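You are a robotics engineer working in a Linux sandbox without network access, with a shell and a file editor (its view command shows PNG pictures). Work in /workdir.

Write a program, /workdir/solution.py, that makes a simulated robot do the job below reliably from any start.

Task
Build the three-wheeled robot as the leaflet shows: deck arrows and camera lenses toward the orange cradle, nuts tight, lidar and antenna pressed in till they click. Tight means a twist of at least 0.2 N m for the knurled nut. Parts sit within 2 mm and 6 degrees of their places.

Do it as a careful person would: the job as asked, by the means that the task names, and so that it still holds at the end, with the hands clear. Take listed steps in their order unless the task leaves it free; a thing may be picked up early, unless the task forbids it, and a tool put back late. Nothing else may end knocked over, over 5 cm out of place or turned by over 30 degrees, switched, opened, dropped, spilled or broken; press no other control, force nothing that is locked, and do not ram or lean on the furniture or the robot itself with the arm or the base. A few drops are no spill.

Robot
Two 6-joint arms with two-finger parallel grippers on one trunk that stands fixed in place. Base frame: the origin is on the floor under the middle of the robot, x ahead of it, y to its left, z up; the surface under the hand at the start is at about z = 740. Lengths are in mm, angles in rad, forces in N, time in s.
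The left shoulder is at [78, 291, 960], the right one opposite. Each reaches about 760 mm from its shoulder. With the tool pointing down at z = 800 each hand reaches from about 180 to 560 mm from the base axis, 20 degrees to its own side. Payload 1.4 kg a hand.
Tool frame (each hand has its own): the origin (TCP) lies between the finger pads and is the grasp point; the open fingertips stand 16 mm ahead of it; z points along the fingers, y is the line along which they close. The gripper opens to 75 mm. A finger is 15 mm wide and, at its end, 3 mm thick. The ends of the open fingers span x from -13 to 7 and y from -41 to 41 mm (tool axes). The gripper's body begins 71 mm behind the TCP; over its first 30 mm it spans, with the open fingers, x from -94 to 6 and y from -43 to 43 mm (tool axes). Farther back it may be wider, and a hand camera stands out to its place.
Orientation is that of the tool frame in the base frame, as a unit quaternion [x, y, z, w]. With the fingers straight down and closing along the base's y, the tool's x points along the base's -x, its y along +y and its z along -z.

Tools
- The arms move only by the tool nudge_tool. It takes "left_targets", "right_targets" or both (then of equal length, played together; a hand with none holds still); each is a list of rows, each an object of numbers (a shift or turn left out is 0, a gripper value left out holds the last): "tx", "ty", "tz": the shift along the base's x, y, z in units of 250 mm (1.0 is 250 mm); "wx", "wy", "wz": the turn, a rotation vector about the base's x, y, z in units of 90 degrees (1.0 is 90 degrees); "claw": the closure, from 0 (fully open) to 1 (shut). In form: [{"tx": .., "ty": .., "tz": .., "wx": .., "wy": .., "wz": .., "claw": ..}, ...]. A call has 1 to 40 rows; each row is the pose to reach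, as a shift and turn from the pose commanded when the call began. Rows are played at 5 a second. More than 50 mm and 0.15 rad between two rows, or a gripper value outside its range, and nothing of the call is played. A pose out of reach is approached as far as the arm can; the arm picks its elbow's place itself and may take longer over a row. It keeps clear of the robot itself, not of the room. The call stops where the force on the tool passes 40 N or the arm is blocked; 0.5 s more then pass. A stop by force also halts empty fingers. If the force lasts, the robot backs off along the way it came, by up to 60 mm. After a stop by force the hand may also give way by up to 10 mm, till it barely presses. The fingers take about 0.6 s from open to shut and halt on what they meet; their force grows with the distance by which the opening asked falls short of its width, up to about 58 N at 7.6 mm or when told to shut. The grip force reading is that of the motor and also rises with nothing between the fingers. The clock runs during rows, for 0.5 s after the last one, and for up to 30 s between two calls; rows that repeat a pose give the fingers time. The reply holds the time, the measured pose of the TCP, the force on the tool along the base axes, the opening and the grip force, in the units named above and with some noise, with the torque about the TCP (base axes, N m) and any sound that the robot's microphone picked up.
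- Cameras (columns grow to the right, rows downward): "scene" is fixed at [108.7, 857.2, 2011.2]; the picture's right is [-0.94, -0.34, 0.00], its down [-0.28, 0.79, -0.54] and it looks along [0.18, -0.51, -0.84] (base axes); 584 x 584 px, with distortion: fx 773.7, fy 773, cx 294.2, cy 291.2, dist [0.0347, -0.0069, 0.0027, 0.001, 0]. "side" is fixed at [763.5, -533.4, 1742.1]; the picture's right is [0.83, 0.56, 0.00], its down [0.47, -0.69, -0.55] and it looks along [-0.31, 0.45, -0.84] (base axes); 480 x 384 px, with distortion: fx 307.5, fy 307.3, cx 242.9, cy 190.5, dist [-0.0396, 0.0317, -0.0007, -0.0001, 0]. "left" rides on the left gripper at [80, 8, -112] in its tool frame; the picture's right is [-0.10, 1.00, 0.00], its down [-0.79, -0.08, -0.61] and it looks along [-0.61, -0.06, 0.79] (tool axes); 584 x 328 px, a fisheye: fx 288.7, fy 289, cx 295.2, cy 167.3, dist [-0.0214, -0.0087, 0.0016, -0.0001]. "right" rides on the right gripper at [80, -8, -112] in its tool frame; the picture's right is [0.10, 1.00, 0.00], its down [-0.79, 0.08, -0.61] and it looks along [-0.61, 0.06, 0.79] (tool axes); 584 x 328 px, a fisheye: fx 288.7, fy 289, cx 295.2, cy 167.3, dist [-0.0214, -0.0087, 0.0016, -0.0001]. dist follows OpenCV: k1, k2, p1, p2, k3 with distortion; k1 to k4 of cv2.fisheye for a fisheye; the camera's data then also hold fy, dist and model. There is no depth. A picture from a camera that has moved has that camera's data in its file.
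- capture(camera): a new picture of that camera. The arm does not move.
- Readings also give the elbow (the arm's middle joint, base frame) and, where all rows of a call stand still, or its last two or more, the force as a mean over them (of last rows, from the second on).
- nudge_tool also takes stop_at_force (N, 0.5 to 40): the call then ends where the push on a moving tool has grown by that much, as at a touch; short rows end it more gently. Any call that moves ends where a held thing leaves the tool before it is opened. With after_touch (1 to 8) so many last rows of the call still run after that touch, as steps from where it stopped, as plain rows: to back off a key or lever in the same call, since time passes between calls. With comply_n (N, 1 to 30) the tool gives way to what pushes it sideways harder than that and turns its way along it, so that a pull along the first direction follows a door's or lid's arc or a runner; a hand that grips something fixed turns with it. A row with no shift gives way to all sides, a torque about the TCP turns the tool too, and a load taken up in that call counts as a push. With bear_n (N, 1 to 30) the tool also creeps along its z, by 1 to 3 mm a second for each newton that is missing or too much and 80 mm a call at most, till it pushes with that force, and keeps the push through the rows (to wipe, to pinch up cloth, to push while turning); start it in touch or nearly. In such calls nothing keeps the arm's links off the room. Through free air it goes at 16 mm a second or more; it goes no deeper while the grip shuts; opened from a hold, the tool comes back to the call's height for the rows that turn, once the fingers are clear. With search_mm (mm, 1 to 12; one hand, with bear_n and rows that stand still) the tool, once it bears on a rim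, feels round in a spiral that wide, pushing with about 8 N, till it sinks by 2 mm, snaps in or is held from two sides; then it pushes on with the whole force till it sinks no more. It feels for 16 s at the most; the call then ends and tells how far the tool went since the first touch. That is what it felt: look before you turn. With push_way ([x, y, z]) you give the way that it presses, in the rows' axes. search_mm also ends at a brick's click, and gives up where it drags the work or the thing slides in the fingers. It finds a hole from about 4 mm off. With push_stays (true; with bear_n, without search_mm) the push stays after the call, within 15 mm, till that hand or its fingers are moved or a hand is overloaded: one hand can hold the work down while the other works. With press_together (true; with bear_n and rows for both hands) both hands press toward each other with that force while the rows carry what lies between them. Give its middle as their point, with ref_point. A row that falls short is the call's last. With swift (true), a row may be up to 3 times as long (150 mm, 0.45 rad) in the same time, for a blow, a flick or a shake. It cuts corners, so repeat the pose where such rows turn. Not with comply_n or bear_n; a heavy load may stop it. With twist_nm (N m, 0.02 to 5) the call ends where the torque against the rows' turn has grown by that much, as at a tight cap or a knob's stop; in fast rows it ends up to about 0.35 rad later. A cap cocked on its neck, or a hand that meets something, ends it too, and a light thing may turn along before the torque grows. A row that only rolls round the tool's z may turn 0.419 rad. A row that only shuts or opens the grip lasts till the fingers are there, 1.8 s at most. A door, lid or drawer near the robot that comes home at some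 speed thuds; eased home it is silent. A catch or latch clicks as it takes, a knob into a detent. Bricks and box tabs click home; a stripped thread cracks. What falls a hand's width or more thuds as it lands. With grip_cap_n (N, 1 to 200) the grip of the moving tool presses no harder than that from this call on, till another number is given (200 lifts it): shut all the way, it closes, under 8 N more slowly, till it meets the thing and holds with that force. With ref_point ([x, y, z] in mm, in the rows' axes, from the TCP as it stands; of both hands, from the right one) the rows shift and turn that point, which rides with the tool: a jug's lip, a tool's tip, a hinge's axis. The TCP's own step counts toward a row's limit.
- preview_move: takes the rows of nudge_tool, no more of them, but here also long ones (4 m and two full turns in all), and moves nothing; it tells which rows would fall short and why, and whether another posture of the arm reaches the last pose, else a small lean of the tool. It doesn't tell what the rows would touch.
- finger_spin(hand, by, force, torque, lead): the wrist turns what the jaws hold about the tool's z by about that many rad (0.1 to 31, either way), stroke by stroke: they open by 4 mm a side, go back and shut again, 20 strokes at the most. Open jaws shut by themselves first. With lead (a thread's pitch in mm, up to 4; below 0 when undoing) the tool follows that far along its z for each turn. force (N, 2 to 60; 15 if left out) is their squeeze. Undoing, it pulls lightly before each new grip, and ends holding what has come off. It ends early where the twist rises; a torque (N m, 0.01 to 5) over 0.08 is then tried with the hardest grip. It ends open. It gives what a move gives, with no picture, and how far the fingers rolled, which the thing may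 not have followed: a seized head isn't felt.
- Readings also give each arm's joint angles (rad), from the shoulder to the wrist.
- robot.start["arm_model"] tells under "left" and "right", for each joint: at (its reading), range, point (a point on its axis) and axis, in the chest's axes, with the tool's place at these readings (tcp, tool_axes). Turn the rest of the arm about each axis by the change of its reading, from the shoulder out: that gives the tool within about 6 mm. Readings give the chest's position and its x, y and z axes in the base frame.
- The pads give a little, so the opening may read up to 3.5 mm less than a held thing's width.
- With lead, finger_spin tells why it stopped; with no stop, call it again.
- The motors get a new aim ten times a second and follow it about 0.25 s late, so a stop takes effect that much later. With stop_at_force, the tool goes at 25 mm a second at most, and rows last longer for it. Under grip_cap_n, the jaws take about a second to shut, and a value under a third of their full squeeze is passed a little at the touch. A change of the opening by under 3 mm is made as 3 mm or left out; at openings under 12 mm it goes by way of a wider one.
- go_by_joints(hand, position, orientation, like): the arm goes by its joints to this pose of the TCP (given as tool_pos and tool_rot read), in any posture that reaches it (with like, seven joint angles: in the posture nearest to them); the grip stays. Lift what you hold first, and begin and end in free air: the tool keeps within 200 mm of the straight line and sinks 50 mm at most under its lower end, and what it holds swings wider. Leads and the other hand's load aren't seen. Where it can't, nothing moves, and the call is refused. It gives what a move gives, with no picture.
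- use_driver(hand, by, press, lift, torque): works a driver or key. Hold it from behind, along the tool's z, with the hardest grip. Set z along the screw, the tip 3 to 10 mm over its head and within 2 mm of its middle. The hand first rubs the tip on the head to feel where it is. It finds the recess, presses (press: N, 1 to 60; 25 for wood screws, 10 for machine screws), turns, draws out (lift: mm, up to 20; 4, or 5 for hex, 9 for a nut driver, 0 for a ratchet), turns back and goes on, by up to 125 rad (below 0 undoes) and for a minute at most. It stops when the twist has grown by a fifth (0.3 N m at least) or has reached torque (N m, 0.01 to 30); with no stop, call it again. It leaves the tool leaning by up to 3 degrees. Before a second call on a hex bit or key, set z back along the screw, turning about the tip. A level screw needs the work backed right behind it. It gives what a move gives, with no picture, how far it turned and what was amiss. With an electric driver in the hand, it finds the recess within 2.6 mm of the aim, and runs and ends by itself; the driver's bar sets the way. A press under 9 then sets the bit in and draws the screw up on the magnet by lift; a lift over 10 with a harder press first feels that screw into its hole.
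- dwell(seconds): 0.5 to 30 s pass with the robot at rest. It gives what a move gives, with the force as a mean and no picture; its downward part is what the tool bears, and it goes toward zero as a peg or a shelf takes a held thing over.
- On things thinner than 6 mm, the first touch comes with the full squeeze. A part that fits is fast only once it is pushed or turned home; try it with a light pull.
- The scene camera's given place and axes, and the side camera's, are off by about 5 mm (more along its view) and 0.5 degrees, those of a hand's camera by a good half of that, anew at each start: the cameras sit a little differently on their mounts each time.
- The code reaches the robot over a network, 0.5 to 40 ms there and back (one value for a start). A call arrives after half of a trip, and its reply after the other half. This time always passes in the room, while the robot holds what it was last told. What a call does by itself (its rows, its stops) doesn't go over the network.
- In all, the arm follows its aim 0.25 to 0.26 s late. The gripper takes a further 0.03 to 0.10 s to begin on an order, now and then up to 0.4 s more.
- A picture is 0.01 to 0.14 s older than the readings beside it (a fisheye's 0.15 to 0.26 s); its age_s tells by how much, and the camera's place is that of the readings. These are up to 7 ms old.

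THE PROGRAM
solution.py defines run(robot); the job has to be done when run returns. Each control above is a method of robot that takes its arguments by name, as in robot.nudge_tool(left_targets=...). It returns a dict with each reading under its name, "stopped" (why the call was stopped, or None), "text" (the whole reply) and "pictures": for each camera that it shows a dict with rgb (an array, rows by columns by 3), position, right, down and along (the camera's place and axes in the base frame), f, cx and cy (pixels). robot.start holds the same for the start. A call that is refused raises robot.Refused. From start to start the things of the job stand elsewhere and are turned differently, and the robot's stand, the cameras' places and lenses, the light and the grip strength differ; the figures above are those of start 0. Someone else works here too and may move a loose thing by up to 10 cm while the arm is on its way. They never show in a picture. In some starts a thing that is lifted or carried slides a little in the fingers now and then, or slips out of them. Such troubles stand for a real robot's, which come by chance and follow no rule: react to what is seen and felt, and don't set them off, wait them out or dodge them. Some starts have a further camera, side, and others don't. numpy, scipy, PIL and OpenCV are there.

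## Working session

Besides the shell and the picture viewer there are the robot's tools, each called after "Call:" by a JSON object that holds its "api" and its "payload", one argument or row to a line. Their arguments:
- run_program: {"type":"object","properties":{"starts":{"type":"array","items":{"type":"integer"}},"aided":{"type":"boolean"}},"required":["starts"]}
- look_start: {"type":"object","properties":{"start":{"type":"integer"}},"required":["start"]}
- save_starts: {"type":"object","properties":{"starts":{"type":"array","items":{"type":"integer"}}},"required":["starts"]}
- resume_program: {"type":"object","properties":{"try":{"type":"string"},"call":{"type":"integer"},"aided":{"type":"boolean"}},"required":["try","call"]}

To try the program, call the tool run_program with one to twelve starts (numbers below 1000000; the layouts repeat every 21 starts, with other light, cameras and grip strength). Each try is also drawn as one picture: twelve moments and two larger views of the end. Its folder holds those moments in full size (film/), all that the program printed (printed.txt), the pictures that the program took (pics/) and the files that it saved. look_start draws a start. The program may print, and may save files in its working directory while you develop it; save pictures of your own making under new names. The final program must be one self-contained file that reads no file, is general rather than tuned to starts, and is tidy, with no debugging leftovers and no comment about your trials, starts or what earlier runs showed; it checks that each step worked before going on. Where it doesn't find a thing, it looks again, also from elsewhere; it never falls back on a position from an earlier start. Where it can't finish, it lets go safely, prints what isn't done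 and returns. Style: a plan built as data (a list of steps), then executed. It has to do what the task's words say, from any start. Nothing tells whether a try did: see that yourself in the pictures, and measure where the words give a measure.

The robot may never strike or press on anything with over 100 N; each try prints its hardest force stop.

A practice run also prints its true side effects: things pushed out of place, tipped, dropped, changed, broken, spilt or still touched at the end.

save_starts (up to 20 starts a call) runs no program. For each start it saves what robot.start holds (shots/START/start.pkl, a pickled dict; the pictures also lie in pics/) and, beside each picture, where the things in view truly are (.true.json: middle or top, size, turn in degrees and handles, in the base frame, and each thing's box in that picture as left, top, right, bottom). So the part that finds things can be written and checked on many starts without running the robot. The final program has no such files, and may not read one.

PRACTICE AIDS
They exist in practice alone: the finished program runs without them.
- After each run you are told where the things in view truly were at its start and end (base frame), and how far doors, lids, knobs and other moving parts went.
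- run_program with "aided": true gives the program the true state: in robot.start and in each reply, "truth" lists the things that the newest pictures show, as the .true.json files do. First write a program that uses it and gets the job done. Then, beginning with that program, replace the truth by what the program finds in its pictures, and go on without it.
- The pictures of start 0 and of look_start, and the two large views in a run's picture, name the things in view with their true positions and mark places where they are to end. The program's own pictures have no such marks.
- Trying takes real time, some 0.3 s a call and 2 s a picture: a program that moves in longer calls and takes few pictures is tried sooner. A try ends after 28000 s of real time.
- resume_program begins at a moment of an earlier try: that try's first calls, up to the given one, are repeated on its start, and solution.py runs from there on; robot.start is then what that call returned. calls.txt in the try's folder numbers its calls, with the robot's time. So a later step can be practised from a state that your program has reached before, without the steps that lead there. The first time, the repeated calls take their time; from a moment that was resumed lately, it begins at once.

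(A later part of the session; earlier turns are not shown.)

```bash
cd /workdir; cat src/f_arm.py src/g_space.py
```

```text
# ---------------------------------------------------------------- moving the arms

OPEN = 75.0
STIFFNESS = np.array([80.0, 80, 80, 10, 10, 10])
DRAG = radians([0.28, 1.5, 0.83, 0.85, 0.8, 0.82])
SCATTER = radians([0.06, 0.15, 0.12, 0.15, 0.12, 0.12])


class Trouble(Exception):
    """Something did not go as meant; the step may be tried again."""


def backed(tools, distance):
    """The tool poses drawn back as nearly straight up as the open fingers can without sweeping sideways."""
    closing = tools[..., :3, 1]
    return pose(at=distance * unit(UP - closing * closing[..., 2:])) @ tools


class Arm:
    """Drives one arm by its joints. Friction makes each joint trail its aim, so the aim leads by what was learnt of that."""

    def __init__(self, rig, hand):
        self.rig, self.sight, self.hand = rig, rig.sight, hand
        self.aim, self.bias, self.drag = self.reading, radians([0, -0.15, -0.12, 0, 0, 0]), DRAG.copy()

    @property
    def reading(self):
        return self.sight.postures[self.hand].joints

    @property
    def joints(self):
        return self.sight.joints(self.hand)

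    @property
    def tool(self):
        return self.sight.tool(self.hand)

    @property
    def opening(self):
        return self.sight.openings[self.hand]

    @property
    def load(self):
        return next((body for body in self.sight.bodies if body.hand == self.hand), None)

    def joints_for(self, tools):
        return joints_for(self.hand, inverse(self.sight.stand(self.hand)) @ tools)

    def tool_at(self, joints):
        return self.sight.stand(self.hand) @ tool_at(self.hand, joints)

    def jacobian(self, point):
        stand = self.sight.stand(self.hand)
        return twist_axes(stand) @ jacobian(self.hand, self.joints, carry(inverse(stand), point))

    def outward(self, point):
        return unit((point - arm_base(self.hand)) * (1, 1, 0))

    def strain(self, joints):
        """A cost for postures near the joints' limits or at full stretch; infinite beyond."""
        read = joints - self.sight.belief.values[self.hand, "zero"]
        room = np.minimum(read - JOINT_LOW, JOINT_HIGH - read)
        room[..., 2] = np.minimum(room[..., 2], read[..., 2] - 0.42)
        cost = (np.maximum(0.3 - room, 0) ** 2).sum(-1) * 15
        return np.where((room > 0.07).all(-1), cost, np.inf)

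    def balls(self, joints, opening=None, loaded=True):
        """The balls of hand, load and arm at these postures."""
        local = hand_balls(self.hand, self.opening if opening is None else opening)
        if loaded and self.load:
            skin = carry(self.sight.belief.values[self.load], self.load.shape.skin[:int(20 + 2 * self.load.shape.radius)])
            local = np.vstack([local, np.c_[skin, np.full(len(skin), 3)]])
        links = link_balls(self.hand, joints)
        links[..., :3] = carry(self.sight.stand(self.hand), links[..., :3])
        return np.concatenate([placed(self.tool_at(joints), local), links], -2)

    def send(self, aims, pace=47, opening=None, **options):
        """Plays these aims, with as many rows between them as the pace (mm a row) asks for. The fingers move from half way on."""
        rows, last = [], self.aim
        for aim in aims:
            tools = tool_at(self.hand, np.linspace(last, aim, 9))
            speed = 8 * norm([twist_between(a, b).reshape(2, 3) for a, b in zip(tools, tools[1:])], axis=2).max(0)
            count = int(max(speed[0] / pace, speed[1] / min(0.14, pace / 150))) + 1
            rows += list(np.linspace(last, aim, count + 1)[1:])
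            last = aim
        rows += [last] * (pace > 20)
        for first in range(0, len(rows), 40):
            start, targets = tool_at(self.hand, self.aim), []
            for row, self.aim in enumerate(rows[first:first + 40], first):
                twist = twist_between(start, tool_at(self.hand, self.aim)) / np.repeat([250, np.pi / 2], 3)
                targets.append(dict(zip(("tx", "ty", "tz", "wx", "wy", "wz"), twist.tolist())))
                if opening is not None and row >= (len(rows) - 2) // 2:
                    targets[-1]["claw"] = float(np.clip(1 - opening / OPEN, 0, 1))
            reply = self.rig.take_in(self.rig.robot.nudge_tool(**{self.hand + "_targets": targets}, **options))
            short = [key for key in reply if "out of reach" in key]
            if reply["stopped"] or short:
                self.aim = self.reading
                raise Trouble(f"the {self.hand} arm was stopped: {reply['stopped'] or short[0]}")

    def lead(self, path, push=np.zeros(6)):
        """Aims that take the true joints along the path, and the way that each joint goes last."""
        play = self.sight.postures[self.hand].factors[self.hand, "play"]
        last, lag, ways, aims = self.joints, self.aim - self.reading, np.zeros(6), []
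        for goal in path:
            moving = abs(goal - last) > 2e-4
            ways, play = (np.where(moving, np.sign(goal - last), old) for old in (ways, play))
            wanted = np.where(moving, self.bias + ways * self.drag + push, lag)
            if not aims and (abs(wanted - lag) > 0.5 * self.drag).any():
                aims.append(self.reading + 0.85 * wanted + 0.15 * lag)
            aims.append(goal - self.sight.joint_error(self.sight.factors(self.hand, goal, play)) + wanted)
            last, lag = goal, wanted
        return aims, ways

    def follow(self, path, pace=47, touching=False, **options):
        """Moves the true joints along the path; in free air this also teaches how much they trail."""
        aims, ways = self.lead(path)
        self.send(aims + aims[-1:], pace, **options)
        if not touching:
            surprise = (self.aim - self.reading - self.bias - ways * self.drag) * abs(ways)
            self.bias += 0.5 * np.clip(surprise, -0.03, 0.03)
            self.drag = np.clip(self.drag + 0.15 * ways * surprise, 0.6 * DRAG, 1.6 * DRAG)

    def line(self, goal, step=12):
        """Joint angles along the straight way to this pose of the tool."""
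        start = self.tool
        twist = twist_between(start, goal)
        count = int(max(norm(twist[:3]) / step, norm(twist[3:]) / 0.1)) + 1
        path = self.joints_for(np.array([twisted(start, twist * (k + 1) / count) for k in range(count)]))
        if not np.isfinite(path).all():
            raise Trouble(f"the {self.hand} arm does not reach that far")
        return path

    def rise(self, height, pace=20):
        """Draws the hand back by this much, or as far as it reaches."""
        path = self.joints_for((shift(z=np.linspace(0, height, 8)[1:]) @ self.tool) if self.load
                               else np.array([backed(self.tool, part * height / 7) for part in range(1, 8)]))
        reached = np.isfinite(path).all(1) & (path[:, 2] > 0.3)
        self.follow(path[reached] if reached.all() else [*path[reached], self.joints - (0, height / 500, 0, 0, 0, 0)], pace, touching=True)

    def settle(self, goal, weights, tries, touching=False, usable=range(6)):
        """Brings the tool so near the goal that the weighted twist is under 1, moving as few joints as will do."""
        for _ in range(tries):
            miss = weights @ twist_between(self.tool, goal)
            if norm(miss) < 1:
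                return True
            slopes = weights @ self.jacobian(self.tool[:3, 3])
            choices = []
            for chosen in (list(chosen) for count in range(len(usable)) for chosen in itertools.combinations(usable, count + 1)):
                step, part = np.zeros(6), slopes[:, chosen]
                step[chosen] = np.linalg.solve(part.T @ part + 30 * np.eye(len(chosen)), part.T @ miss)
                choices.append((norm(miss - slopes @ step) ** 2 + norm(part * SCATTER[chosen]) ** 2, step))
            self.follow([self.joints + min(choices, key=lambda choice: choice[0])[1]], 10, touching)
        return norm(weights @ twist_between(self.tool, goal)) < 1

    def relax(self):
        """Puts each aim in the middle of its joint's dead band, so that the hand stays put when it lets go."""
        self.send([self.reading + self.bias], pace=15)

    def grip(self, opening, **options):
        self.send([self.aim] * 2, opening=opening, **options)


class Rig:
    """The robot: its readings, its cameras and its two arms."""

    def __init__(self, robot):
        self.robot, self.sight, self.clicks, self.floor = robot, Sight(), 0, BENCH + 140
        self.take_in(robot.start)
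        self.arms = {hand: Arm(self, hand) for hand in HANDS}
        self.fixed_cameras = [camera for camera in ("scene", "side") if camera in robot.start["pictures"]]

    def take_in(self, reply):
        """Reads the joints, made finer by the tool's pose, which is rounded less."""
        for hand in HANDS:
            read, side = reply[hand + "_joint angles"], SIDE[hand]
            joints = np.array([side * read[0], read[1], read[3], read[4], side * (read[5] - np.pi / 2), side * read[6]])
            tool = pose(Rotation.from_quat(reply[hand + "_tool_rot"]).as_matrix(), reply[hand + "_tool_pos"])
            weights = 1 / np.repeat([0.14, 0.001], 3)
            slopes = jacobian(hand, joints, tool[:3, 3]) * weights[:, None]
            miss = twist_between(tool_at(hand, joints), tool) * weights
            joints += np.linalg.solve(slopes.T @ slopes + np.eye(6) / 0.0004 ** 2, slopes.T @ miss)
            self.sight.read(hand, joints, reply[hand + "_gripper_width"])
        self.reply, self.still = reply, False
        self.clicks += "click" in reply["text"]
        if (extra := [line for line in reply["text"].split("\n") if not line.startswith(("left_", "right_", "chest", "t:", "stops so far", "left joints", "right joints"))]): note("TEXT", extra)  #dbg
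        return reply

    def rest(self):
        """Lets the joints come to rest."""
        if not self.still:
            self.take_in(self.robot.dwell(seconds=0.5))
            self.still = True

    def capture(self, camera):
        self.rest()
        return self.sight.take(camera, self.robot.capture(camera=camera)["pictures"][camera])

    def other(self, arm):
        return next(other for other in self.arms.values() if other is not arm)


# ---------------------------------------------------------------- room to move

FAR = 45.0
PARKED = {hand: np.array([-0.45 * SIDE[hand], -0.15, 1.75, 1.2, 0, 0]) for hand in HANDS}


class Space:
    """What one arm must keep clear of: the bench, the bodies that it does not hold, and further balls."""

    def __init__(self, arm, skip=(), balls=np.zeros((0, 4))):
        self.arm, self.balls, self.things = arm, balls, []
        for body in arm.sight.bodies:
            if body.hand != arm.hand and body not in skip:
                frame = arm.sight.where(body)
                corners = carry(frame, body.shape.corners)
                self.things.append((body.shape, inverse(frame), corners.min(0) - FAR, corners.max(0) + FAR))

    @classmethod
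    def beside(cls, arm, postures=None, skip=()):
        """The space that the other arm leaves, where it is and where it is going to be."""
        other = arm.rig.other(arm)
        balls = other.balls(np.array([other.joints, *([] if postures is None else postures)]), loaded=False)
        coarse = np.concatenate([balls[:, :-10:9] + (0, 0, 0, 12), balls[:, -11:] + (0, 0, 0, 8)], 1)
        return cls(arm, skip, coarse.reshape(-1, 4))

    def gaps(self, balls, floor=None):
        """How far each ball is from everything, up to FAR."""
        flat = balls.reshape(-1, 4).astype(np.float32)
        middles, radii = flat[:, :3], flat[:, 3]
        gaps = np.minimum(middles[:, 2] - radii - (floor or self.arm.rig.floor), FAR)
        lows, highs = (middles - radii[:, None]).T.copy(), (middles + radii[:, None]).T.copy()
        lowest, highest = lows.min(1), highs.max(1)

        def within(low, high):
            if (lowest > high).any() or (highest < low).any():
                return []
            return np.flatnonzero(((highs > low[:, None]) & (lows < high[:, None])).all(0))

        for shape, back, low, high in self.things:
            near = within(low, high)
            if len(near):
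                gaps[near] = np.minimum(gaps[near], shape.distance(carry(back, middles[near])) - radii[near])
        if len(self.balls):
            reach = self.balls[:, 3:] + FAR
            near = within((self.balls[:, :3] - reach).min(0), (self.balls[:, :3] + reach).max(0))
            if len(near):
                apart = (cdist(middles[near], self.balls[:, :3]) - self.balls[:, 3]).min(1)
                gaps[near] = np.minimum(gaps[near], apart - radii[near])
        return gaps.reshape(balls.shape[:-1])

    def clearance(self, postures, opening=None, loaded=True):
        """The least gap at each posture. The robot guards its trunk by the aims that it is given, so these keep off it too."""
        arm = self.arm
        gaps = self.gaps(arm.balls(postures, opening, loaded)).min(-1)
        aimed = tool_at(arm.hand, postures + arm.reading - arm.joints)
        near = aimed[:, 0, 3] < 350
        if near.any():
            balls = placed(aimed[near], hand_balls(arm.hand, arm.opening if opening is None else opening)[::3])
            trunk = SHAPES["trunk"].distance(balls[..., :3].reshape(-1, 3)).reshape(len(balls), -1) - balls[..., 3]
            gaps[near] = np.minimum(gaps[near], trunk.min(1) - 12)
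        return gaps

    def route(self, goal, opening=None, wanted=22):
        """Joint angles from here to the goal, straight or by way of higher postures."""
        arm, random = self.arm, self.arm.sight.random
        start = arm.joints
        ends = self.clearance(np.array([start, goal]), opening)

        def raised(joints, height):
            higher = arm.joints_for(shift(z=height) @ arm.tool_at(joints))
            return higher if np.isfinite(arm.strain(higher)) else joints - (0, height / 450, 0, 0, 0, 0)

        def drawn_in(joints, share):
            return joints + share * (np.r_[joints[0], PARKED[arm.hand][1:4], joints[4:]] - joints)

        ways = [[], *([raised(start, a), raised(goal, b)] for a, b in
                      ((50, 50), (100, 50), (50, 100), (100, 100), (160, 100), (100, 160), (160, 160), (220, 220)))]
        ways += [[raised(start, height), drawn_in(start, share), drawn_in(goal, share), raised(goal, height)]
                 for share in (0.6, 1) for height in (50, 120)]
        ways += [[raised(start, random.uniform(0, 120)), drawn_in((start + goal) / 2, random.random()) + random.normal(0, 0.3, 6),
                  raised(goal, random.uniform(0, 120))] for _ in range(25)]
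        best, best_lack = None, np.inf
        for way in ways:
            if way and not np.isfinite(arm.strain(np.array(way))[1:-1]).all():
                continue
            corners = np.array([start, *way, goal])
            counts = (abs(np.diff(corners, axis=0)) @ (550, 550, 400, 250, 170, 110) / 25).astype(int) + 1
            path = np.vstack([np.linspace(a, b, n + 1)[1:] for a, b, n in zip(corners, corners[1:], counts)])
            places = arm.tool_at(np.vstack([start, path]))[:, :3, 3]
            run = np.cumsum(norm(np.diff(places, axis=0), axis=1))
            needed = np.minimum(wanted, np.minimum(ends[0] + 0.25 * run, ends[1] + 0.25 * (run[-1] - run)) - 2)
            lack = (needed - self.clearance(path, opening)).max()
            if lack < best_lack:
                best, best_lack = corners[1:], lack
            if lack <= 0:
                break
        if best_lack > 0.45 * wanted:
            raise Trouble(f"the {arm.hand} arm finds no way")
        return best

    def viewpoint(self, target, near, far, slope, unlike=(), roll=None, wanted=24):
        """A posture whose camera sees the target from about this slope, and from another side than these directions."""
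        arm, count = self.arm, 4000
        low, high = np.array([(-25, -25, -45, -100, 19, -16), (25, 62, 45, 100, 29, 16)])
        heading, tilt, side, rolled, up, across = radians(arm.sight.random.uniform(low, high, (count, 6))).T
        heading += np.arctan2(*(target - arm_base(arm.hand))[1::-1])
        tools = turn("z", heading) @ turn("y", np.pi - tilt) @ turn("x", side) @ turn("z", rolled)
        ways = (tools @ turn("y", -up) @ turn("x", across))[:, :3, 2]
        distance = arm.sight.random.uniform(near, far, count)
        tools[:, :3, 3] = target - ways * distance[:, None] - tools[:, :3, :3] @ (80, -8 * SIDE[arm.hand], -112)
        postures = arm.joints_for(tools)
        cost = (arm.strain(postures) + distance / 120 + 0.2 * norm(postures - arm.joints, axis=1)
                + ((np.arcsin(-ways[:, 2]) - radians(slope)) / 0.35) ** 2)
        cost += sum(3 * (ways @ other) ** 2 for other in unlike) + (0 if roll is None else 4 * (postures[:, 5] - roll) ** 2)
        order, best, least = np.argsort(cost)[:np.isfinite(cost).sum()], None, np.inf
        for first in range(0, min(len(order), 1200), 60):
            chunk = order[first:first + 60]
            if cost[chunk[0]] > least:
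                break
            lines = target - ways[chunk, None] * np.linspace(45, distance[chunk], 14).T[..., None]
            hidden = self.gaps(np.concatenate([lines, np.full(lines.shape[:2] + (1,), 6)], -1), BENCH).min(1) < 0
            total = np.where(self.clearance(postures[chunk]) > wanted, cost[chunk] + 4 * hidden, np.inf)
            if total.min() < least:
                best, least = chunk[total.argmin()], total.min()
        if best is None:
            raise Trouble(f"the {arm.hand} hand finds no place to look from")
        return postures[best]


def travel(arm, goal, opening=None):
    """Takes the arm to this posture; the other one makes way if need be."""
    if not np.isfinite(goal).all():
        raise Trouble(f"the {arm.hand} arm does not reach that far")
    other, path, widest = arm.rig.other(arm), None, max(arm.opening, opening or 0)
    if Space.beside(other, goal[None]).clearance(other.joints[None])[0] > 20:
        with suppress(Trouble):
            path = Space.beside(arm).route(goal, widest)
    if path is None:
        other.follow(Space.beside(other).route(PARKED[other.hand]))
        path = Space.beside(arm).route(goal, widest)
    arm.follow(path, opening=opening)
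```

```bash
cd /workdir; cat src/c_parts.py src/h_eyes.py src/i_grasps.py
```

```text
# ---------------------------------------------------------------- the kit, the station and the hand

STUD_OUT, STUD_TOP = 66.0, 131.0
THIRDS = turn("z", np.arange(3) * 2 * np.pi / 3)
STATION = turn("z", np.pi)
LYING = turn("y", np.pi / 2)
BENCH_AREA = np.array([(-235, -620), (465, 615)])
DECK_RACKS = np.array([(45, 235, 12), (45, -235, 12)])


def hexagon(far, near):
    half = (near - far / 2) / np.sin(np.pi / 3)
    return np.vstack(carry(THIRDS, [(far, -half, 0), (far, half, 0)]))[:, :2]


def cradle(material):
    return [box(xs, (side * inner, side * 22.2), (29.9, 41.3), material) for side in (-1, 1)
            for xs, inner in (((59.9, 96.2), 18.7), ((59.9, 63.3), 14.1), ((92.7, 96.2), 14.1))]


def rim(middle, half_x, half_y, top, material):
    """A rectangular frame on a deck, given by its inner half sizes."""
    wall = 2.25
    x0, x1, y = middle - half_x, middle + half_x, half_y + wall
    return [box(xs, ys, (3.5, top), material) for xs, ys in (
        ((x0 - wall, x0), (-y, y)), ((x1, x1 + wall), (-y, y)),
        ((x0 - wall, x1 + wall), (half_y, y)), ((x0 - wall, x1 + wall), (-y, -half_y)))]


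def deck(material, arrows):
    solids = [cylinder(86.05, 0, 3.5, material, sides=72),
              *threefold([cylinder(3.25, 1, 3.55, "hole", (-STUD_OUT, 0), sides=12)])]
    for x, y in arrows:
        solids += [prism([(x, y - 13.2), (x, y + 13.2), (x + 15.6, y)], 1, 3.6, "orange"),
                   box((x - 10.3, x), (y - 4.8, y + 4.8), (1, 3.6), "orange")]
    return solids


def spacer(half, material):
    return [cylinder(7, -half, half, material), cylinder(3.05, -half - 0.05, half + 0.05, "hole", sides=12)]


# Sections of a finger: z, x from, x to, gap to the pad's plane, thickness at the front and at the back.
FINGER = np.array([(14.3, -4.6, 6.6, 0, 2.7, 2), (-12.4, -28.9, 6.6, 0.35, 7.5, 3), (-40, -60, 7.1, 2.1, 18.4, 7)])


def finger(side):
    sections = [[(front, side * gap, z), (front, side * thick, z), (back, side * gap, z), (back, side * thin, z)]
                for z, back, front, gap, thick, thin in FINGER]
    return [(np.array(a + b), "gripper") for a, b in zip(sections, sections[1:])]


def racks():
    """The racks on the bench, from the middle of the chassis, whose orange cradle points along -x."""
    solids = [box((-158, -121), (165, 385), (0, 16), "fixture"), box((-188, -163), (-406, -135), (0, 6), "fixture"),
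              box((-20, 110), (-408, -372), (0, 14.5), "fixture"), box((-25, 115), (-418, -360), (0, 4), "fixture")]
    solids += [box((-5, 95), (y - 5, y + 5), (0, 12), "fixture") for y in (-280, -190, 190, 280)]
    solids += [cylinder(2.5, 6, 20, "steel", (-175, -155 - 46 * k), sides=8) for k in range(6)]
    return solids


SOLIDS = {
    "chassis": [prism(hexagon(96.7, 80), 25.9, 29.9, "plate"), prism(hexagon(92.7, 75.8), 0, 25.9, "wood"),
                *cradle("orange"), *threefold(cradle("black"))[6:],
                *threefold([cylinder(2.85, 29.9, 130.6, "steel", (-STUD_OUT, 0), sides=16),
                            box((-89.8, -81), (-14.75, 14.75), (26.4, 33.4), "dark"),
                            box((-89.8, -75.8), (-14.75, 14.75), (0, 26.4), "wood")])],
    "racks": racks(),
    "trunk": [box((-80, 167), (-433, 433), (798, 861), "unknown"), box((-80, 110), (-300, 300), (0, 798), "unknown"),
              cylinder(32, 861, 1900, "unknown", (-48, 0), sides=8),
              *(cylinder(46, 861, 985, "unknown", arm_base(hand)[:2], sides=8) for hand in HANDS)],
    "leaflet": [box((0, 192), (-210, 210), (0, 3), "paper"),
                *moved(turn("y", radians(29.5)), [box((0, 3), (-210, 210), (1, 303), "paper")]),
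                (np.array([(x, y, z) for x, z in ((6, 3), (190, 3), (125, 210)) for y in (-140, 140)], float), "unknown")],
    "drive": [box((-13.55, 13.55), (-17.55, 17.55), (-14.45, 14.45), "alloy"),
              *moved(LYING, [cylinder(11.9, -43.7, -13.55, "steel"), cylinder(11.9, -51.5, -43.7, "black"),
                             cylinder(25.6, 19, 39.5, "rubber"), cylinder(19, 19, 40, "blue")])],
    "short": spacer(15, "ink"),
    "long": spacer(25, "red"),
    "lower": [*deck("teal", [(-12.8, -62.2), (-12.8, 62.2)]), *rim(-8.1, 18.95, 36.95, 16, "rim"),
              *rim(52.1, 17.95, 28.95, 11, "rim")],
    "upper": [*deck("white", [(-27.5, -50.1)]), *rim(57.9, 12.9, 33.9, 11, "black"),
              cylinder(18.5, 3.5, 17, "black", sides=32), cylinder(10.1, 3.5, 17.05, "hole"),
              cylinder(7.5, 3.5, 12.6, "brass", (-30.2, 52)), cylinder(3.6, 3.5, 12.65, "hole", (-30.2, 52), sides=12)],
    "nut": [cylinder(13.1, 6.3, 17, "brass"), cylinder(5.9, 0, 6.3, "brass"), cylinder(2.8, -0.05, 17.05, "hole", sides=12)],
    "battery": [box((-17.65, 17.65), (-35.5, 35.5), (0, 30), "yellow"), box((-12, 12), (-25, 25), (1, 30.1), "label")],
    "computer": [box((-16.5, 16.5), (-27.6, 27.6), (0, 16.7), "purple"), box((-12.9, 12.9), (-22.5, 22.5), (16.7, 22), "fins")],
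    "stereo": [box((-11.3, 11.3), (-32.3, 32.3), (0, 27.95), "case"), box((-11.25, 11.25), (-32.25, 32.25), (1, 28), "fixture"),
               box((0, 11.4), (-30, 30), (10.9, 25.5), "black")],
    "lidar": [cylinder(9.1, 0, 8.3, "black"), cylinder(24.65, 8.3, 22.3, "dark", sides=32),
              cylinder(23.1, 22.3, 43.35, "black", sides=32), cylinder(23.05, 23, 43.4, "dark", sides=32)],
    "antenna": [cylinder(6.35, 0, 24.4, "black", sides=16), cylinder(4.6, 24.4, 78, "black", top_radius=3.6, sides=16)],
    "finger+": finger(1),
    "finger-": finger(-1),
    "palm": [box((-98, 10), (-66, 66), (-75, -38), "unknown"), cylinder(33, -260, -75, "unknown", (-44, 0), sides=8),
             box((-20, 68), (-12, 12), (-122, -106), "unknown")],
}
SHAPES = {kind: Shape(solids) for kind, solids in SOLIDS.items()}

UPRIGHT = np.eye(4)[None]
TUMBLES = np.concatenate([turn("x", radians([90, 180, 270])), turn("y", radians([90, 270]))])
ROUND = turn("z", np.arange(24) * np.pi / 12)
HALF_TURNS = turn("z", np.array([0, np.pi]))
ROUND_BOTH_WAYS = np.concatenate([ROUND, ROUND @ turn("x", np.pi)])


@dataclass
class Kind:
    """What the bodies of one shape have in common."""
    name: str
    stances: np.ndarray
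    turns: np.ndarray
    tilts: float = radians(2)
    raised: float = 1.0
    swing: float = np.pi


KINDS = {
    "chassis": Kind("chassis", STATION[None], UPRIGHT, radians(0.01), 0, 0.6),
    "leaflet": Kind("leaflet", UPRIGHT, UPRIGHT, radians(0.01), 0, 0.6),
    "lower": Kind("lower deck", UPRIGHT, UPRIGHT, radians(6)),
    "upper": Kind("upper deck", UPRIGHT, UPRIGHT, radians(6)),
    "battery": Kind("battery", UPRIGHT, HALF_TURNS),
    "computer": Kind("computer", UPRIGHT, HALF_TURNS),
    "drive": Kind("drive unit", turn("y", radians([-11.3, 0])), UPRIGHT, radians(12)),
    "lidar": Kind("lidar", UPRIGHT, ROUND),
    "antenna": Kind("antenna", np.array([np.eye(4), turn("y", radians(91))]), ROUND),
    "long": Kind("long spacer", np.array([np.eye(4), LYING]), ROUND_BOTH_WAYS, radians(6)),
    "nut": Kind("nut", UPRIGHT, ROUND),
    "stereo": Kind("stereo camera", UPRIGHT, UPRIGHT),
    "short": Kind("short spacer", np.array([np.eye(4), LYING]), ROUND_BOTH_WAYS, radians(6)),
}


def finger_balls():
    """Balls (x, y, z, radius) that fill the finger on the side of +y, its pad at y = 0."""
    balls = []
    for z in (14.5, 11, 7, 3, -2, -8, -15, -23, -32, -42, -52):
        back = np.interp(-z, (-16, 12.4, 40, 52), (-5, -29, -60, -96))
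        radius = np.interp(-z, (-16, 12.4, 40, 52), (1.5, 3.7, 9.2, 12))
        count = int((7 - back - 2 * radius) / max(4, 1.5 * radius)) + 2
        balls += [(x, radius, z, radius) for x in np.linspace(back + radius, 7 - radius, count)]
    return np.array(balls)


FINGER_BALLS = finger_balls()
PALM_BALLS = np.array([(x, y, -66, 12) for x in np.linspace(-85, -2, 6) for y in np.linspace(-32, 32, 5)]
                      + [(x, y, -88, 14) for x in np.linspace(-80, -8, 4) for y in (-29, 0, 29)]
                      + [(-44, 0, z, 31) for z in (-110, -135, -165)] + [(x, 0, -114, 7) for x in range(0, 70, 12)])


def hand_balls(hand, opening):
    """Balls that fill a hand, in its tool frame. They swell away from the tips, where the hand's place is less sure."""
    one = FINGER_BALLS + (0, opening / 2, 0, 0)
    balls = np.vstack([one, one * (1, -1, 1, 1), PALM_BALLS, (82, -8 * SIDE[hand], -115, 16)])
    balls[:, 3] += 0.025 * np.maximum(np.hypot(balls[:, 0], balls[:, 2]) - 30, 0)
    return balls


def link_balls(hand, joints):
    """Balls along the wrist and the arm, in the base frame."""
    frames = arm_frames(hand, joints)
    along = [(3, [(-62, 0, 74, 33), (0, 0, 30, 38), (0, 0, 0, 42)]),
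             (2, [(-60 * min(1, 3 * u), 0, 245 * u, 45) for u in (0, 0.2, 0.4, 0.6, 0.8)]),
             (1, [(0, 0, 264 * u, 48) for u in (0.55, 0.78)])]
    return np.concatenate([placed(frames[link], np.array(balls, float)) for link, balls in along], -2)


def placed(frame, balls):
    middles = carry(frame, balls[:, :3])
    return np.concatenate([middles, np.broadcast_to(balls[:, 3:], middles.shape[:-1] + (1,))], -1)


# ---------------------------------------------------------------- looking

KIT = {"lower": 1, "upper": 1, "battery": 1, "computer": 1, "drive": 3, "long": 3, "nut": 3,
       "lidar": 1, "stereo": 1, "antenna": 1, "short": 3}
SWEEP = [(-120, 170), (-130, 440), (70, 470), (230, 420), (190, 150)]


class Eyes:
    """Takes the cameras where they are needed, and keeps the list of bodies true to what they show."""

    def __init__(self, rig):
        self.rig, self.sight, self.album, self.chassis = rig, rig.sight, [], None

    def parts(self, kind):
        return [body for body in self.sight.bodies if body.kind == kind]

    def missing(self):
        return [kind for kind, count in KIT.items() for _ in range(count - len(self.parts(kind)))]

    def keep(self, count):
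        """Drops all but the last pictures."""
        while len(self.album) > count:
            self.sight.forget(self.album.pop(0))

    def shoot(self, camera):
        """A new picture, by which the camera's place is corrected from what is built so far."""
        picture = self.rig.capture(camera)
        self.album.append(picture)
        self.keep(30)
        for body in self.sight.bodies:
            if body is self.chassis or body.seated and body.kind in ("lower", "upper"):
                self.sight.fit(picture, body)
        return picture

    def look(self, arm, target, near, far, slope, space=None, **wishes):
        travel(arm, (space or Space(arm)).viewpoint(np.array(target, float), near, far, slope, **wishes))
        return self.shoot(arm.hand)

    def nearest_arm(self, point):
        return min(self.rig.arms.values(), key=lambda arm: norm(arm_base(arm.hand) - point) + 1000 * bool(arm.load))

    def calibrate(self):
        """Finds the chassis, and learns from it how the arms and cameras truly stand."""
        sight = self.sight
        for heading in (1.05, 1.25, 0.85, 1.1):
            pictures = []
            for arm in self.rig.arms.values():
                travel(arm, PARKED[arm.hand] + (SIDE[arm.hand] * heading, 0, 0, 0, 0, 0))
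                pictures.append(self.shoot(arm.hand))
            for picture in pictures:
                for finger in sight.fingers[picture.camera][:2]:
                    sight.fit(picture, finger)
            found = [found for picture in pictures for found in Search(sight, [picture]).candidates("chassis")[:1]]
            for frame, _, _ in sorted(found, key=lambda found: -found[2]):
                before = sight.belief.copy()
                chassis = sight.add("chassis", shift(*frame[:3, 3]) @ STATION, spread(35, 35, 0.01, 0.01, 0.01, 8))
                if all(sight.fit(picture, chassis, 0.6) for picture in pictures):
                    self.chassis = chassis
                    break
                sight.forget(chassis)
                sight.belief = before
            if self.chassis:
                break
        else:
            raise Trouble("the chassis is not to be seen")
        sight.station = sight.where(self.chassis) @ STATION
        for arm in self.rig.arms.values():
            for roll, slope in ((-70, 60), (0, 75), (70, 45)):
                picture = self.look(arm, carry(sight.where(self.chassis), (0, 0, 40)), 270, 340, slope, roll=radians(roll))
                for finger in sight.fingers[arm.hand][:2]:
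                    sight.fit(picture, finger)
        sight.station = sight.where(self.chassis) @ STATION
        sight.tie(sight.add("racks", sight.station, np.eye(6)), self.chassis, sight.station, spread(0.3, 0.3, 0.1, 0.01, 0.01, 0.05))
        Search(sight, self.album).find("leaflet")

    def sweep(self):
        """Pictures of the whole bench."""
        for arm in self.rig.arms.values():
            for x, y in SWEEP:
                target = carry(self.sight.station, (x, -SIDE[arm.hand] * y, 0)) + self.sight.random.normal(size=3) * (20, 20, 0)
                self.look(arm, target, 300, 460, 60)
            travel(arm, PARKED[arm.hand])
        for camera in self.rig.fixed_cameras:
            self.shoot(camera)

    def search(self):
        """Looks in the pictures at hand for whatever is not known; tells whether all is known then."""
        search = Search(self.sight, self.album)
        for kind in ["leaflet"] * (not self.parts("leaflet")) + self.missing():
            body = search.find(kind)
            note("found", kind, body and self.sight.where(body)[:3, 3])  #dbg
        return not self.missing()

    def survey(self):
        for _ in range(2):
            self.sweep()
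            if self.search():
                break
        self.rig.floor = BENCH
        self.keep(0)

    def check(self, picture, *wanted):
        """Fits the loose parts that are near in the picture, and looks for those that are gone; tells whether none was."""
        sight, gone = self.sight, []
        for body in sorted(sight.bodies, key=lambda body: -body.shape.radius):
            if body.kind in KIT and not body.seated and not body.hand:
                gain, area = sight.presence(picture, body)
                if body in wanted or area > 300:
                    if gain < -0.8 or sight.fit(picture, body, 0.4) == 0 and (gain < 0.3 or body in wanted):
                        gone.append(body)
        if gone:
            self.relocate(gone)
        return not gone

    def relocate(self, bodies):
        """Looks for these parts anew: first round where they were, then all over the bench."""
        places = [self.sight.where(body)[:3, 3] for body in bodies]
        note("relocate", [body.kind for body in bodies], places)  #dbg
        for body in bodies:
            self.sight.forget(body)
        self.keep(1)
        self.rig.floor = BENCH + 60
        for place in places[:3]:
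            ways = []
            for slope in (70, 45):
                picture = self.look(self.nearest_arm(place), (*place[:2], BENCH + 20), 300, 420, slope, unlike=ways)
                ways.append(self.sight.where(picture)[:3, 2])
        if self.search():
            self.rig.floor = BENCH
        else:
            self.survey()
# ---------------------------------------------------------------- grasps and moves

HOVER, DETOUR = 45.0, 2.5
ACROSS = turn("z", np.pi / 2)
PAD = np.array([(4.9, 13.3), (-3.6, 13.3), (-22, -8), (4.9, -8)])
LOW_BALLS = np.array([(82, 0, -115, 18), (5, 0, 14.5, 1.5), (-3, 0, 14.5, 1.5), (-85, 0, -66, 14), (-44, 0, -165, 35)])

# Pairs of faces that the pads can take: the frame between them, whose y is the line of closing, then their
# distance and their half sizes along x and z. A cylinder is touched along a line, so one half size is 0.
HANDLES = {
    "drive": [(np.eye(4), 35.1, 13.5, 14.4),
              *((shift(29.2) @ turn("x", radians(roll)), 51.2, 9.5, 0) for roll in range(-36, 37, 9))],
    "short": [(np.eye(4), 14, 0, 15)],
    "long": [(np.eye(4), 14, 0, 25)],
    "lower": [(shift(-8.1, 0, 10) @ ACROSS, 42.4, 39, 6), (shift(52.1, 0, 7.5) @ ACROSS, 40.4, 31, 3.5),
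              (shift(52.1, 0, 7.5), 62.4, 20, 3.5), *((shift(-8.1, y, 10), 2.3, 12, 6) for y in (-38.1, 38.1))],
    "upper": [*((shift(z=10.5) @ way, 37, 0, 6.5) for way in ROUND[:12]), (shift(57.9, 0, 7.5) @ ACROSS, 30.3, 36, 3.5)],
    "nut": [(shift(z=11.65), 26.2, 0, 5.3)],
    "battery": [(shift(z=15) @ ACROSS, 35.3, 35.5, 15), (shift(z=15), 71, 17.6, 15)],
    "computer": [(shift(z=8.35) @ ACROSS, 33, 27.6, 8.35), (shift(z=8.35), 55.2, 16.5, 8.35)],
    "stereo": [(shift(z=14) @ ACROSS, 22.6, 14, 14), (shift(z=14), 64.6, 11.3, 14)],
    "lidar": [(shift(z=32.8), 46.2, 0, 10.5)],
    "antenna": [(shift(z=12.2), 12.7, 0, 12.2), (shift(z=50), 8.3, 0, 20)],
}


class Grasps:
    """The tool poses, in a part's frame, at which the pads hold it firmly and nothing else of the hand touches it."""

    def __init__(self, kind):
        shape, found, pad = SHAPES[kind], [], ConvexHull(PAD).equations
        leans = turn("y", np.pi + radians(np.arange(-135, 136, 7.5)))
        for frame, width, half_x, half_z in HANDLES[kind]:
            face = np.array([(x, 0, z) for x in np.arange(-half_x, half_x + 0.1, 1.5) for z in np.arange(-half_z, half_z + 0.1, 0.5)])
            heights = np.linspace(-half_z, half_z, 2 * int(half_z / 6) + 3) if half_z else [0]
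            anchors = [(0, 0, z) for z in heights] + [(x, 0, half_z / 2) for x in (5 - half_x, half_x - 5) if half_x > 15]
            depths = shift(z=[-4.5, -8, -11.5] if half_x * half_z == 0 else [-7.5, -11])[:, None, None, None]
            tools = (pose(at=anchors)[:, None, None] @ leans[:, None] @ HALF_TURNS @ depths).reshape(-1, 4, 4)
            points = carry(inverse(tools), face)[..., ::2]
            touch = (points @ pad[:, :2].T + pad[:, 2] < 0).all(-1)[..., None]
            count = touch.sum(1) + 1e-6
            middle = (points * touch).sum(1) / count
            extent = np.sqrt(((points - middle[:, None]) ** 2 * touch).sum((1, 2)) / count[:, 0])
            tools = frame @ tools
            balls = placed(tools, hand_balls("left", width + 5))
            gap = (shape.distance(balls[..., :3].reshape(-1, 3)).reshape(len(tools), -1) - balls[..., 3]).min(1)
            lever = norm(tools[:, :3, 3] + 7 * tools[:, :3, 2] - shape.middle, axis=1)
            cost = ((3.5 / np.maximum(extent, 0.1)) ** 2 + (lever / 40) ** 2 + (max(width - 55, 0) / 9) ** 2
                    + 2 * (width < 6) + 2 * abs(frame[2, 1]) + 0.7 * (half_z == 0))
            found += [(tools[k], width, cost[k]) for k in np.flatnonzero((extent > 1.9) & (gap > 0.5))]
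        tools, widths, costs = (np.array(column) for column in zip(*found))
        signs = ((KINDS[kind].turns[:, None] @ tools) * np.sqrt(np.arange(2, 18)).reshape(4, 4)).sum((2, 3)).min(0)
        unlike = np.unique(signs.round(5), return_index=True)[1]
        self.tools, self.widths, self.costs = tools[unlike], widths[unlike], costs[unlike]


@dataclass
class Move:
    """One pick and one put of a part: at its seat if final, else on the bench."""
    arm: Arm
    grasp: np.ndarray
    width: float
    target: np.ndarray
    final: bool
    cost: float


class Planner:
    """Chooses hand and grasp for taking a part to its seat, or to a spot on the bench from which that is easier."""

    def __init__(self, rig):
        self.rig, self.sight, self.grasps = rig, rig.sight, {kind: Grasps(kind) for kind in HANDLES}

    def costs(self, body, frames, grasps, widths, rise=HOVER, careful=True, twirl=0.0):
        """For each arm, part frame and grasp, how awkward it is to come down on the part from that far above, and to twirl it."""
        tools = frames[:, None] @ grasps
        low = (tools[..., 2, :] @ np.c_[LOW_BALLS[:, :3], np.ones(len(LOW_BALLS))].T - LOW_BALLS[:, 3]).min(-1)
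        index = np.nonzero((low > BENCH) & (tools[..., 2, 2] < 0.05) & (abs(tools[..., 2, 1]) < 0.7))
        costs = np.full((2, *tools.shape[:2]), np.inf)
        for arm, cost in zip(self.rig.arms.values(), costs):
            ends = arm.joints_for(shift(z=[0, rise])[:, None] @ tools[index])
            cost[index] = arm.strain(ends).mean(0) + 0.8 * (1 + tools[index][:, 2, 2]) + 2 * tools[index][:, 2, 1] ** 2
            for angle in (twirl / 2, twirl) if twirl else ():
                about = pose(at=frames[index[0], :3, 3])
                cost[index] += arm.strain(arm.joints_for(about @ turn("z", angle) @ inverse(about) @ tools[index])) / 2
            if careful:
                space, gaps = Space(arm, skip=[body]), np.where(np.isfinite(cost), FAR, 0)
                for height, width in itertools.product(rise * np.linspace(0, 1, 3 + int(rise / 40)) ** 1.5, set(widths)):
                    open_ = np.argwhere((gaps > 0.7) & (widths == width))
                    for first in range(0, len(open_), 1000):
                        chunk = tuple(open_[first:first + 1000].T)
                        found = space.clearance(arm.joints_for(backed(tools[chunk], height)), min(width + 7, OPEN), loaded=False)
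                        gaps[chunk] = np.minimum(gaps[chunk], np.nan_to_num(found))
                cost += np.where(gaps > 0.7, np.maximum(6 - gaps, 0) ** 2 / 14, np.inf)
        return costs

    def spots(self, body):
        """Part frames at free places, indexed by place and heading, then by turns that don't matter; and their costs."""
        sight, shape, known = self.sight, body.shape, KINDS[body.kind]
        places = np.c_[sight.random.uniform((215, -600), (620, 600), (600, 2)), np.full(600, BENCH)]
        if body.kind in ("lower", "upper"):
            places[:80] = carry(sight.station, DECK_RACKS.repeat(40, 0) + sight.random.uniform(-1, 1, (80, 3)) * (28, 24, 0))
        reach = norm((shape.edge_points - shape.middle)[:, :2], axis=1).max()
        disc = np.mgrid[-96:97:12, -96:97:12, 9:10].reshape(3, -1).T
        disc = np.vstack([disc[norm(disc[:, :2], axis=1) < reach], *carry(ROUND, [(reach, 0, 9), (reach, 0, 60)])])
        balls = placed(pose(at=places), np.c_[disc, np.zeros(len(disc))])
        room = Space(self.rig.arms["left"], skip=[body]).gaps(balls, floor=1).min(1)
        room[:80] *= 2 if body.kind in ("lower", "upper") else 1
        room[~sight.on_bench(places, reach + 25)] = 0
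        far = np.array([norm((places - arm_base(hand))[:, :2], axis=1) for hand in HANDS])
        chosen, free = [], room > 8.5
        for distance in [far.max(0), *far] * 6:
            if free.any():
                chosen.append(np.where(free, abs(distance - 400) / 10 - np.minimum(room, 25), np.inf).argmin())
                free &= norm(places - places[chosen[-1]], axis=1) > 30 + 3 * len(chosen)
        stance = known.stances[0] @ shift(*-shape.middle)
        stance = shift(z=-carry(stance, shape.corners)[:, 2].min()) @ stance
        headings = UPRIGHT if len(known.turns) >= len(ROUND) else ROUND[:len(ROUND) // len(known.turns)]
        frames = pose(at=places[chosen])[:, None, None] @ headings[:, None] @ stance @ known.turns
        return frames.reshape(-1, len(known.turns), 4, 4), np.repeat(np.maximum(25 - room[chosen], 0) / 15, len(headings))

    def plan(self, body, seats, seat_costs, rise, twirl):
        """The first move of the cheapest way to any of these seat frames; None if the part cannot be taken where it is."""
        grasps, turns = self.grasps[body.kind], KINDS[body.kind].turns
        picks = self.costs(body, self.sight.where(body) @ turns, grasps.tools, grasps.widths)
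        puts = self.costs(body, seats, grasps.tools, grasps.widths, rise, twirl=twirl) + seat_costs[:, None]
        ranks = [(costs.min((0, 1)) + grasps.costs) for costs in (picks, puts)]
        if not np.isfinite(ranks[0]).any():
            return None
        chosen = np.unique([np.argsort(rank)[:150] for rank in (*ranks, (picks.min(1) + puts.min(1)).min(0) + grasps.costs)])
        picks, puts, effort = picks[..., chosen], puts[..., chosen], grasps.costs[chosen]
        tools, widths = grasps.tools[chosen], grasps.widths[chosen]
        taken, seated = picks.min(1) + effort, puts.min(1)
        onward = seated
        if (taken + seated).min() >= ranks[0].min() + ranks[1].min() + DETOUR:
            spots, spot_costs = self.spots(body)
            rests = self.costs(body, spots.reshape(-1, 4, 4), tools, widths, careful=False).reshape(2, *spots.shape[:2], len(chosen))
            checked = set()
            while len(spots):
                onward, rest = seated, rests.min(2)
                for _ in range(2):
                    values = (rest + (onward + effort)[:, None]).min((0, 2)) + spot_costs + DETOUR
                    detours = rest + values[:, None]
                    onward = np.minimum(seated, detours.min(1))
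                side, grasp = np.unravel_index((taken + onward).argmin(), taken.shape)
                spot = detours[side, :, grasp].argmin()
                if spot in checked or seated[side, grasp] <= onward[side, grasp]:
                    break
                checked.add(spot)
                rests[:, spot] = self.costs(body, spots[spot], tools, widths)
        total = taken + onward
        note("plan", body.kind, "direct", (taken + seated).min(), "best", total.min(), "pick", ranks[0].min(), "seat", ranks[1].min())  #dbg
        if not np.isfinite(total).any():
            raise Trouble(f"no grasp takes the {KINDS[body.kind].name} to its place")
        side, grasp = np.unravel_index(total.argmin(), total.shape)
        final = seated[side, grasp] <= onward[side, grasp]
        target = seats[puts[side, :, grasp].argmin()] if final else spots[spot, rests[side, spot, :, grasp].argmin()]
        spun = turns[picks[side, :, grasp].argmin()]
        return Move(self.rig.arms[HANDS[side]], spun @ tools[grasp], widths[grasp], target @ inverse(spun), final, total.min())

    def spot_for(self, arm, width):
        """Where the arm can set down what it holds."""
        body = arm.load
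        spots, spot_costs = self.spots(body)
        frames, grasp = spots.reshape(-1, 4, 4), inverse(self.sight.belief.values[body])
        costs = self.costs(body, frames, grasp[None], np.array([width]))[HANDS.index(arm.hand), :, 0]
        if not np.isfinite(costs).any():
            raise Trouble(f"there is no place to set the {KINDS[body.kind].name} down")
        return frames[(costs + spot_costs.repeat(spots.shape[1])).argmin()]
```

```bash
cd /workdir; cat dev/build.py dev/m_main.py dev/m_x2.py n tmp/pics.py; ls runs | tail; ls runs/020*/ runs/020*/pics | tail -40
```

```text
#!/usr/bin/env python
"""build.py            -> final solution.py (no #dbg lines)
build.py MAIN.py [k=v] -> dev solution.py with tail and dev_main from MAIN.py"""
import sys,glob,re
src="\n\n".join(open(f).read().strip("\n")+"\n" for f in sorted(glob.glob('/workdir/src/*.py')))
if len(sys.argv)<2:
    src="".join(l for l in src.splitlines(True) if not l.rstrip().endswith('#dbg'))
else:
    src+=open('/workdir/dev/tail.py').read()+"\n"+open(sys.argv[1]).read()+"\n"+"".join(a+"\n" for a in sys.argv[2:])
compile(src,'solution.py','exec')
open('/workdir/solution.py','w').write(src); print('built',src.count("\n"),'lines')
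RESUME = None; FIRST = 0; LAST = 19
def resume(run, n):
    import glob
    _TAPE.base = n
    eyes = thaw(open(glob.glob(f"/workdir/runs/{run}*/state_{n}.bin")[0], "rb").read())
    for k, v in dict(clicks=0, still=False).items(): eyes.rig.__dict__.setdefault(k, v)
    return eyes
def dev_main(robot):
    if RESUME: eyes = resume(*RESUME)
    else:
        eyes = Eyes(Rig(robot))
        eyes.calibrate(); eyes.survey(); checkpoint(eyes, "surveyed")
    hands = Hands(eyes)
    for k, step in list(enumerate(PLAN))[FIRST:LAST]:
        note("=== STEP", k, step.kind)
        hands.place(step); checkpoint(eyes, f"done {k}")
exec(open("/workdir/dev/m_main.py").read())
def dev_main(robot):
    eyes = resume("013", 41); rig = eyes.rig; S = rig.sight; hands = Hands(eyes); step = PLAN[13]
    step.catch = 3.0
    def wr(arm): r = rig.reply; return "F", r[arm.hand + "_force"], "M", r[arm.hand + "_ft_torque"], "w", arm.opening, "g", r[arm.hand + "_gripper_force"], "lag", np.degrees(arm.aim - arm.reading)
    def seat(arm, step, move):
        body = arm.load
        way = arm.joints_for(shift(z=np.linspace(step.entry + 14, 0, 4)) @ hands.tool_for(body, move.target))
        travel(arm, way[0]); hands.check_hold(arm)
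        cameras = hands.watch(arm, step, way[1:])
        hands.approach(arm, step, cameras); checkpoint(eyes, "approached")
        ok = hands.rub(arm, step, step.entry - step.catch, 0.6)
        hands.see(body, cameras); note("after rub", ok, hands.state(arm, step)); checkpoint(eyes, "rubbed")
        if norm(hands.state(arm, step)[:2]) > 1.5: return True
        arm.follow(arm.line(hands.aligned(body, step, hands.height(body, step) - 6), 6), pace=6, touching=True)
        hands.see(body, cameras); note("pushed", hands.state(arm, step), *wr(arm)); checkpoint(eyes, "pushed")
        c = pose(at=hands.seat_frame(step)[:3, 3])
        for k in range(3):
            t0 = hands.aligned(body, step, hands.height(body, step) - 3)
            arm.follow(arm.joints_for(c @ turn("z", -radians(np.arange(5, 36, 5))) @ inverse(c) @ t0), touching=True)
            note("turned", hands.state(arm, step), *wr(arm))
        hands.see(body, cameras); note("seen", hands.state(arm, step)); checkpoint(eyes, "turned")
        return True
    hands.seat = seat
    hands.place(step)
#!/bin/bash
# n [run] [grep -v pattern]: short notes of a run
d=$(ls -d /workdir/runs/${1:-}* | tail -1); echo $d; grep -v " fit \|candidate\|found ${2:+\\|$2}" $d/notes.txt | sed 's/  */ /g' | cut -c1-${W:-200}
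# pics.py RUN scale cols idx... : pictures of a tape by call number (resumed runs: offset by base)
exec(open('/workdir/dev/dv.py').read())
import re
run=sys.argv[1]; sc=float(sys.argv[2]); cols=int(sys.argv[3]); L=tape(run)
base=int(re.match(r'\[(\d+)',open(rundir(run)+'/notes.txt').read())[1]); base=base if base>20 else 0
caps=[i+base for i,e in enumerate(L) if e[0]=='capture']
want=[]
for a in sys.argv[4:]:
    lo,_,hi=a.partition('-'); want+=[c for c in caps if int(lo)<=c<=int(hi or lo)]
ims=[]
for c in want:
    cam=L[c-base][1]['camera']; im=L[c-base][2]['pictures'][cam]['rgb']
    im=cv2.resize((255*(im/255.)**.75).astype(np.uint8),None,fx=sc,fy=sc,interpolation=cv2.INTER_CUBIC); cv2.putText(im,f'{c} {cam}',(4,14),0,.5,(255,255,0),1); ims.append(im)
print(want); sheet(ims,cols)
012_start7
012_start9
013_start14
014_start14
015_start14
016_start14
017_start14
018_start14
019_start14
020_start14
calls.txt
film
film.png
notes.txt
pics
printed.txt
solution.py
state_63.bin
state_77.bin
state_81.bin
state_87.bin
tape.pkl

runs/020_start14/pics:
053_side.json
053_side.png
057_right.json
057_right.png
060_right.json
060_right.png
069_right.json
069_right.png
073_right.json
073_right.png
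078_right.json
078_right.png
079_left.json
079_left.png
096_right.json
096_right.png
097_left.json
097_left.png
101_right.json
101_right.png
102_left.json
102_left.png
108_right.json
108_right.png
109_left.json
109_left.png
```

```bash
cd /workdir; W=330 ./n 020 | tail -40; OMP_NUM_THREADS=1 python tmp/pics.py 020 1.3 2 70-90
```

```text
/workdir/runs/020_start14
[41 4s] plan nut direct 2.56 best 2.56 pick 2.44 seat 1.25
[41 4s] move right 26.20 True [488.03 -21.24 858.02] [ -10.57 37.22 107.99 36.89 -11.89 -100.18] [ 33.33 55.31 46.31 67.86 -10.27 -40.55]
[49 15s] pick miss [ 0.05 0.19 0.81 0.01 -0.25 0.06] above 18.30 opening 42.20
[49 15s] pick miss [ 0.05 0.19 0.81 0.01 -0.25 0.06]
[51 17s] gripped 25.70 26.20 49.60
[63 36s] approach [-0.76 -1.52 9.89 2.7 -3.98 -0. ] lean [ 1.91 -3.31 -0. ]
[63 37s] checkpoint approached
[64 38s] rub 0 [-0.8 2.91 5.26 2.37 -3.5 -0. ] swing 7 lag [ 0.48 1.3 -0.83 -0.14 -0.11 0.2 ]
[65 40s] rub 1 [-1.37 -1.63 0.68 2.08 -3.12 -0. ] swing 7.00 lag [-0.31 1.67 -0.95 -0.04 -0.11 0.21]
[66 41s] rub 2 [-1.27 2.79 0.72 2.11 -3.14 -0. ] swing 7.39 lag [ 0.53 1.74 -0.93 -0.02 -0.11 0.22]
[67 42s] rub 3 [-0.84 1.37 -0.19 2.37 -2.77 -0. ] swing 7.82 lag [-0.58 1.48 -0.41 -0.31 0.4 0.27]
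[68 44s] rub 4 [-0.88 3.22 -0.59 2.19 -2.59 -0. ] swing 9.46 lag [ 0.86 1.53 0.1 -0.83 0.19 0.21]
[69 46s] rub 5 [-1.09 1.16 -0.47 2.22 -2.55 -0. ] swing 10.92 lag [-0.91 1.99 -0.16 -0.84 0.38 0.27]
[70 48s] rub 6 [-0.55 4.57 -0.58 2.09 -2.65 -0. ] swing 12.29 lag [ 0.98 1.75 -0.01 -0.94 -0.1 0.21]
[71 50s] rub 7 [-0.45 0.83 -0.37 2.69 -2.23 -0. ] swing 13.13 lag [-0.91 1.87 -0.01 -1.07 0.97 0.28]
[72 52s] rub 8 [ 0. 4.54 -0.34 1.65 -2.96 -0. ] swing 13.84 lag [ 0.95 1.82 0.04 -1.13 -0.67 0.22]
[73 54s] rub 9 [-0.43 0.82 -0.63 2.7 -2.2 -0. ] swing 14.55 lag [-1.06 2.06 -0.39 -1.05 0.98 0.28]
[74 56s] rub 10 [ 1.25 3.46 -5.68 1.6 -2.78 -0. ] swing 15.00 lag [ 1.23 1.14 -0.27 -0.66 -0.62 0.22]
[77 59s] after rub True [ 0.31 0.27 -5.43 1.26 -2.98 0. ]
[77 60s] checkpoint rubbed
[81 67s] pushed [ 0.68 -0.11 -6.91 -0.3 -0.32 0. ] F (-8.00 -5.00 -1.30) M (-0.01 -0.13 -0.12) w 25.70 g 50.40 lag [-0.22 2.22 -2.39 1.83 -1.03 -0.66]
[81 68s] checkpoint pushed
[82 72s] turned [ 1.01 0.36 -6.41 0.32 -0.58 0. ] F (4.90 3.70 2.70) M (-0.07 0.09 0.13) w 25.70 g 50.20 lag [-0.28 -0.76 0.08 -0.65 0.86 1.28]
[83 75s] turned [ 0.5 1.01 -7.03 0.16 -0.18 -0. ] F (-7.50 -5.00 -1.80) M (0.01 -0.03 0.11) w 25.70 g 49.80 lag [-0.36 1.22 -0.9 0.61 0.93 1.16]
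[84 77s] turned [ 2.12 2.72 -5.54 1.78 1.05 -0. ] F (-8.20 -12.10 -3.80) M (1.94 -0.22 2.32) w 25.50 g 50.40 lag [ 0.18 1.68 -1.42 3.19 4.62 13.61]
[87 81s] seen [-1.71 -6.87 -7.34 -2. -0.78 0. ]
[87 83s] checkpoint turned
[76, 77, 80, 81, 86, 87]
```

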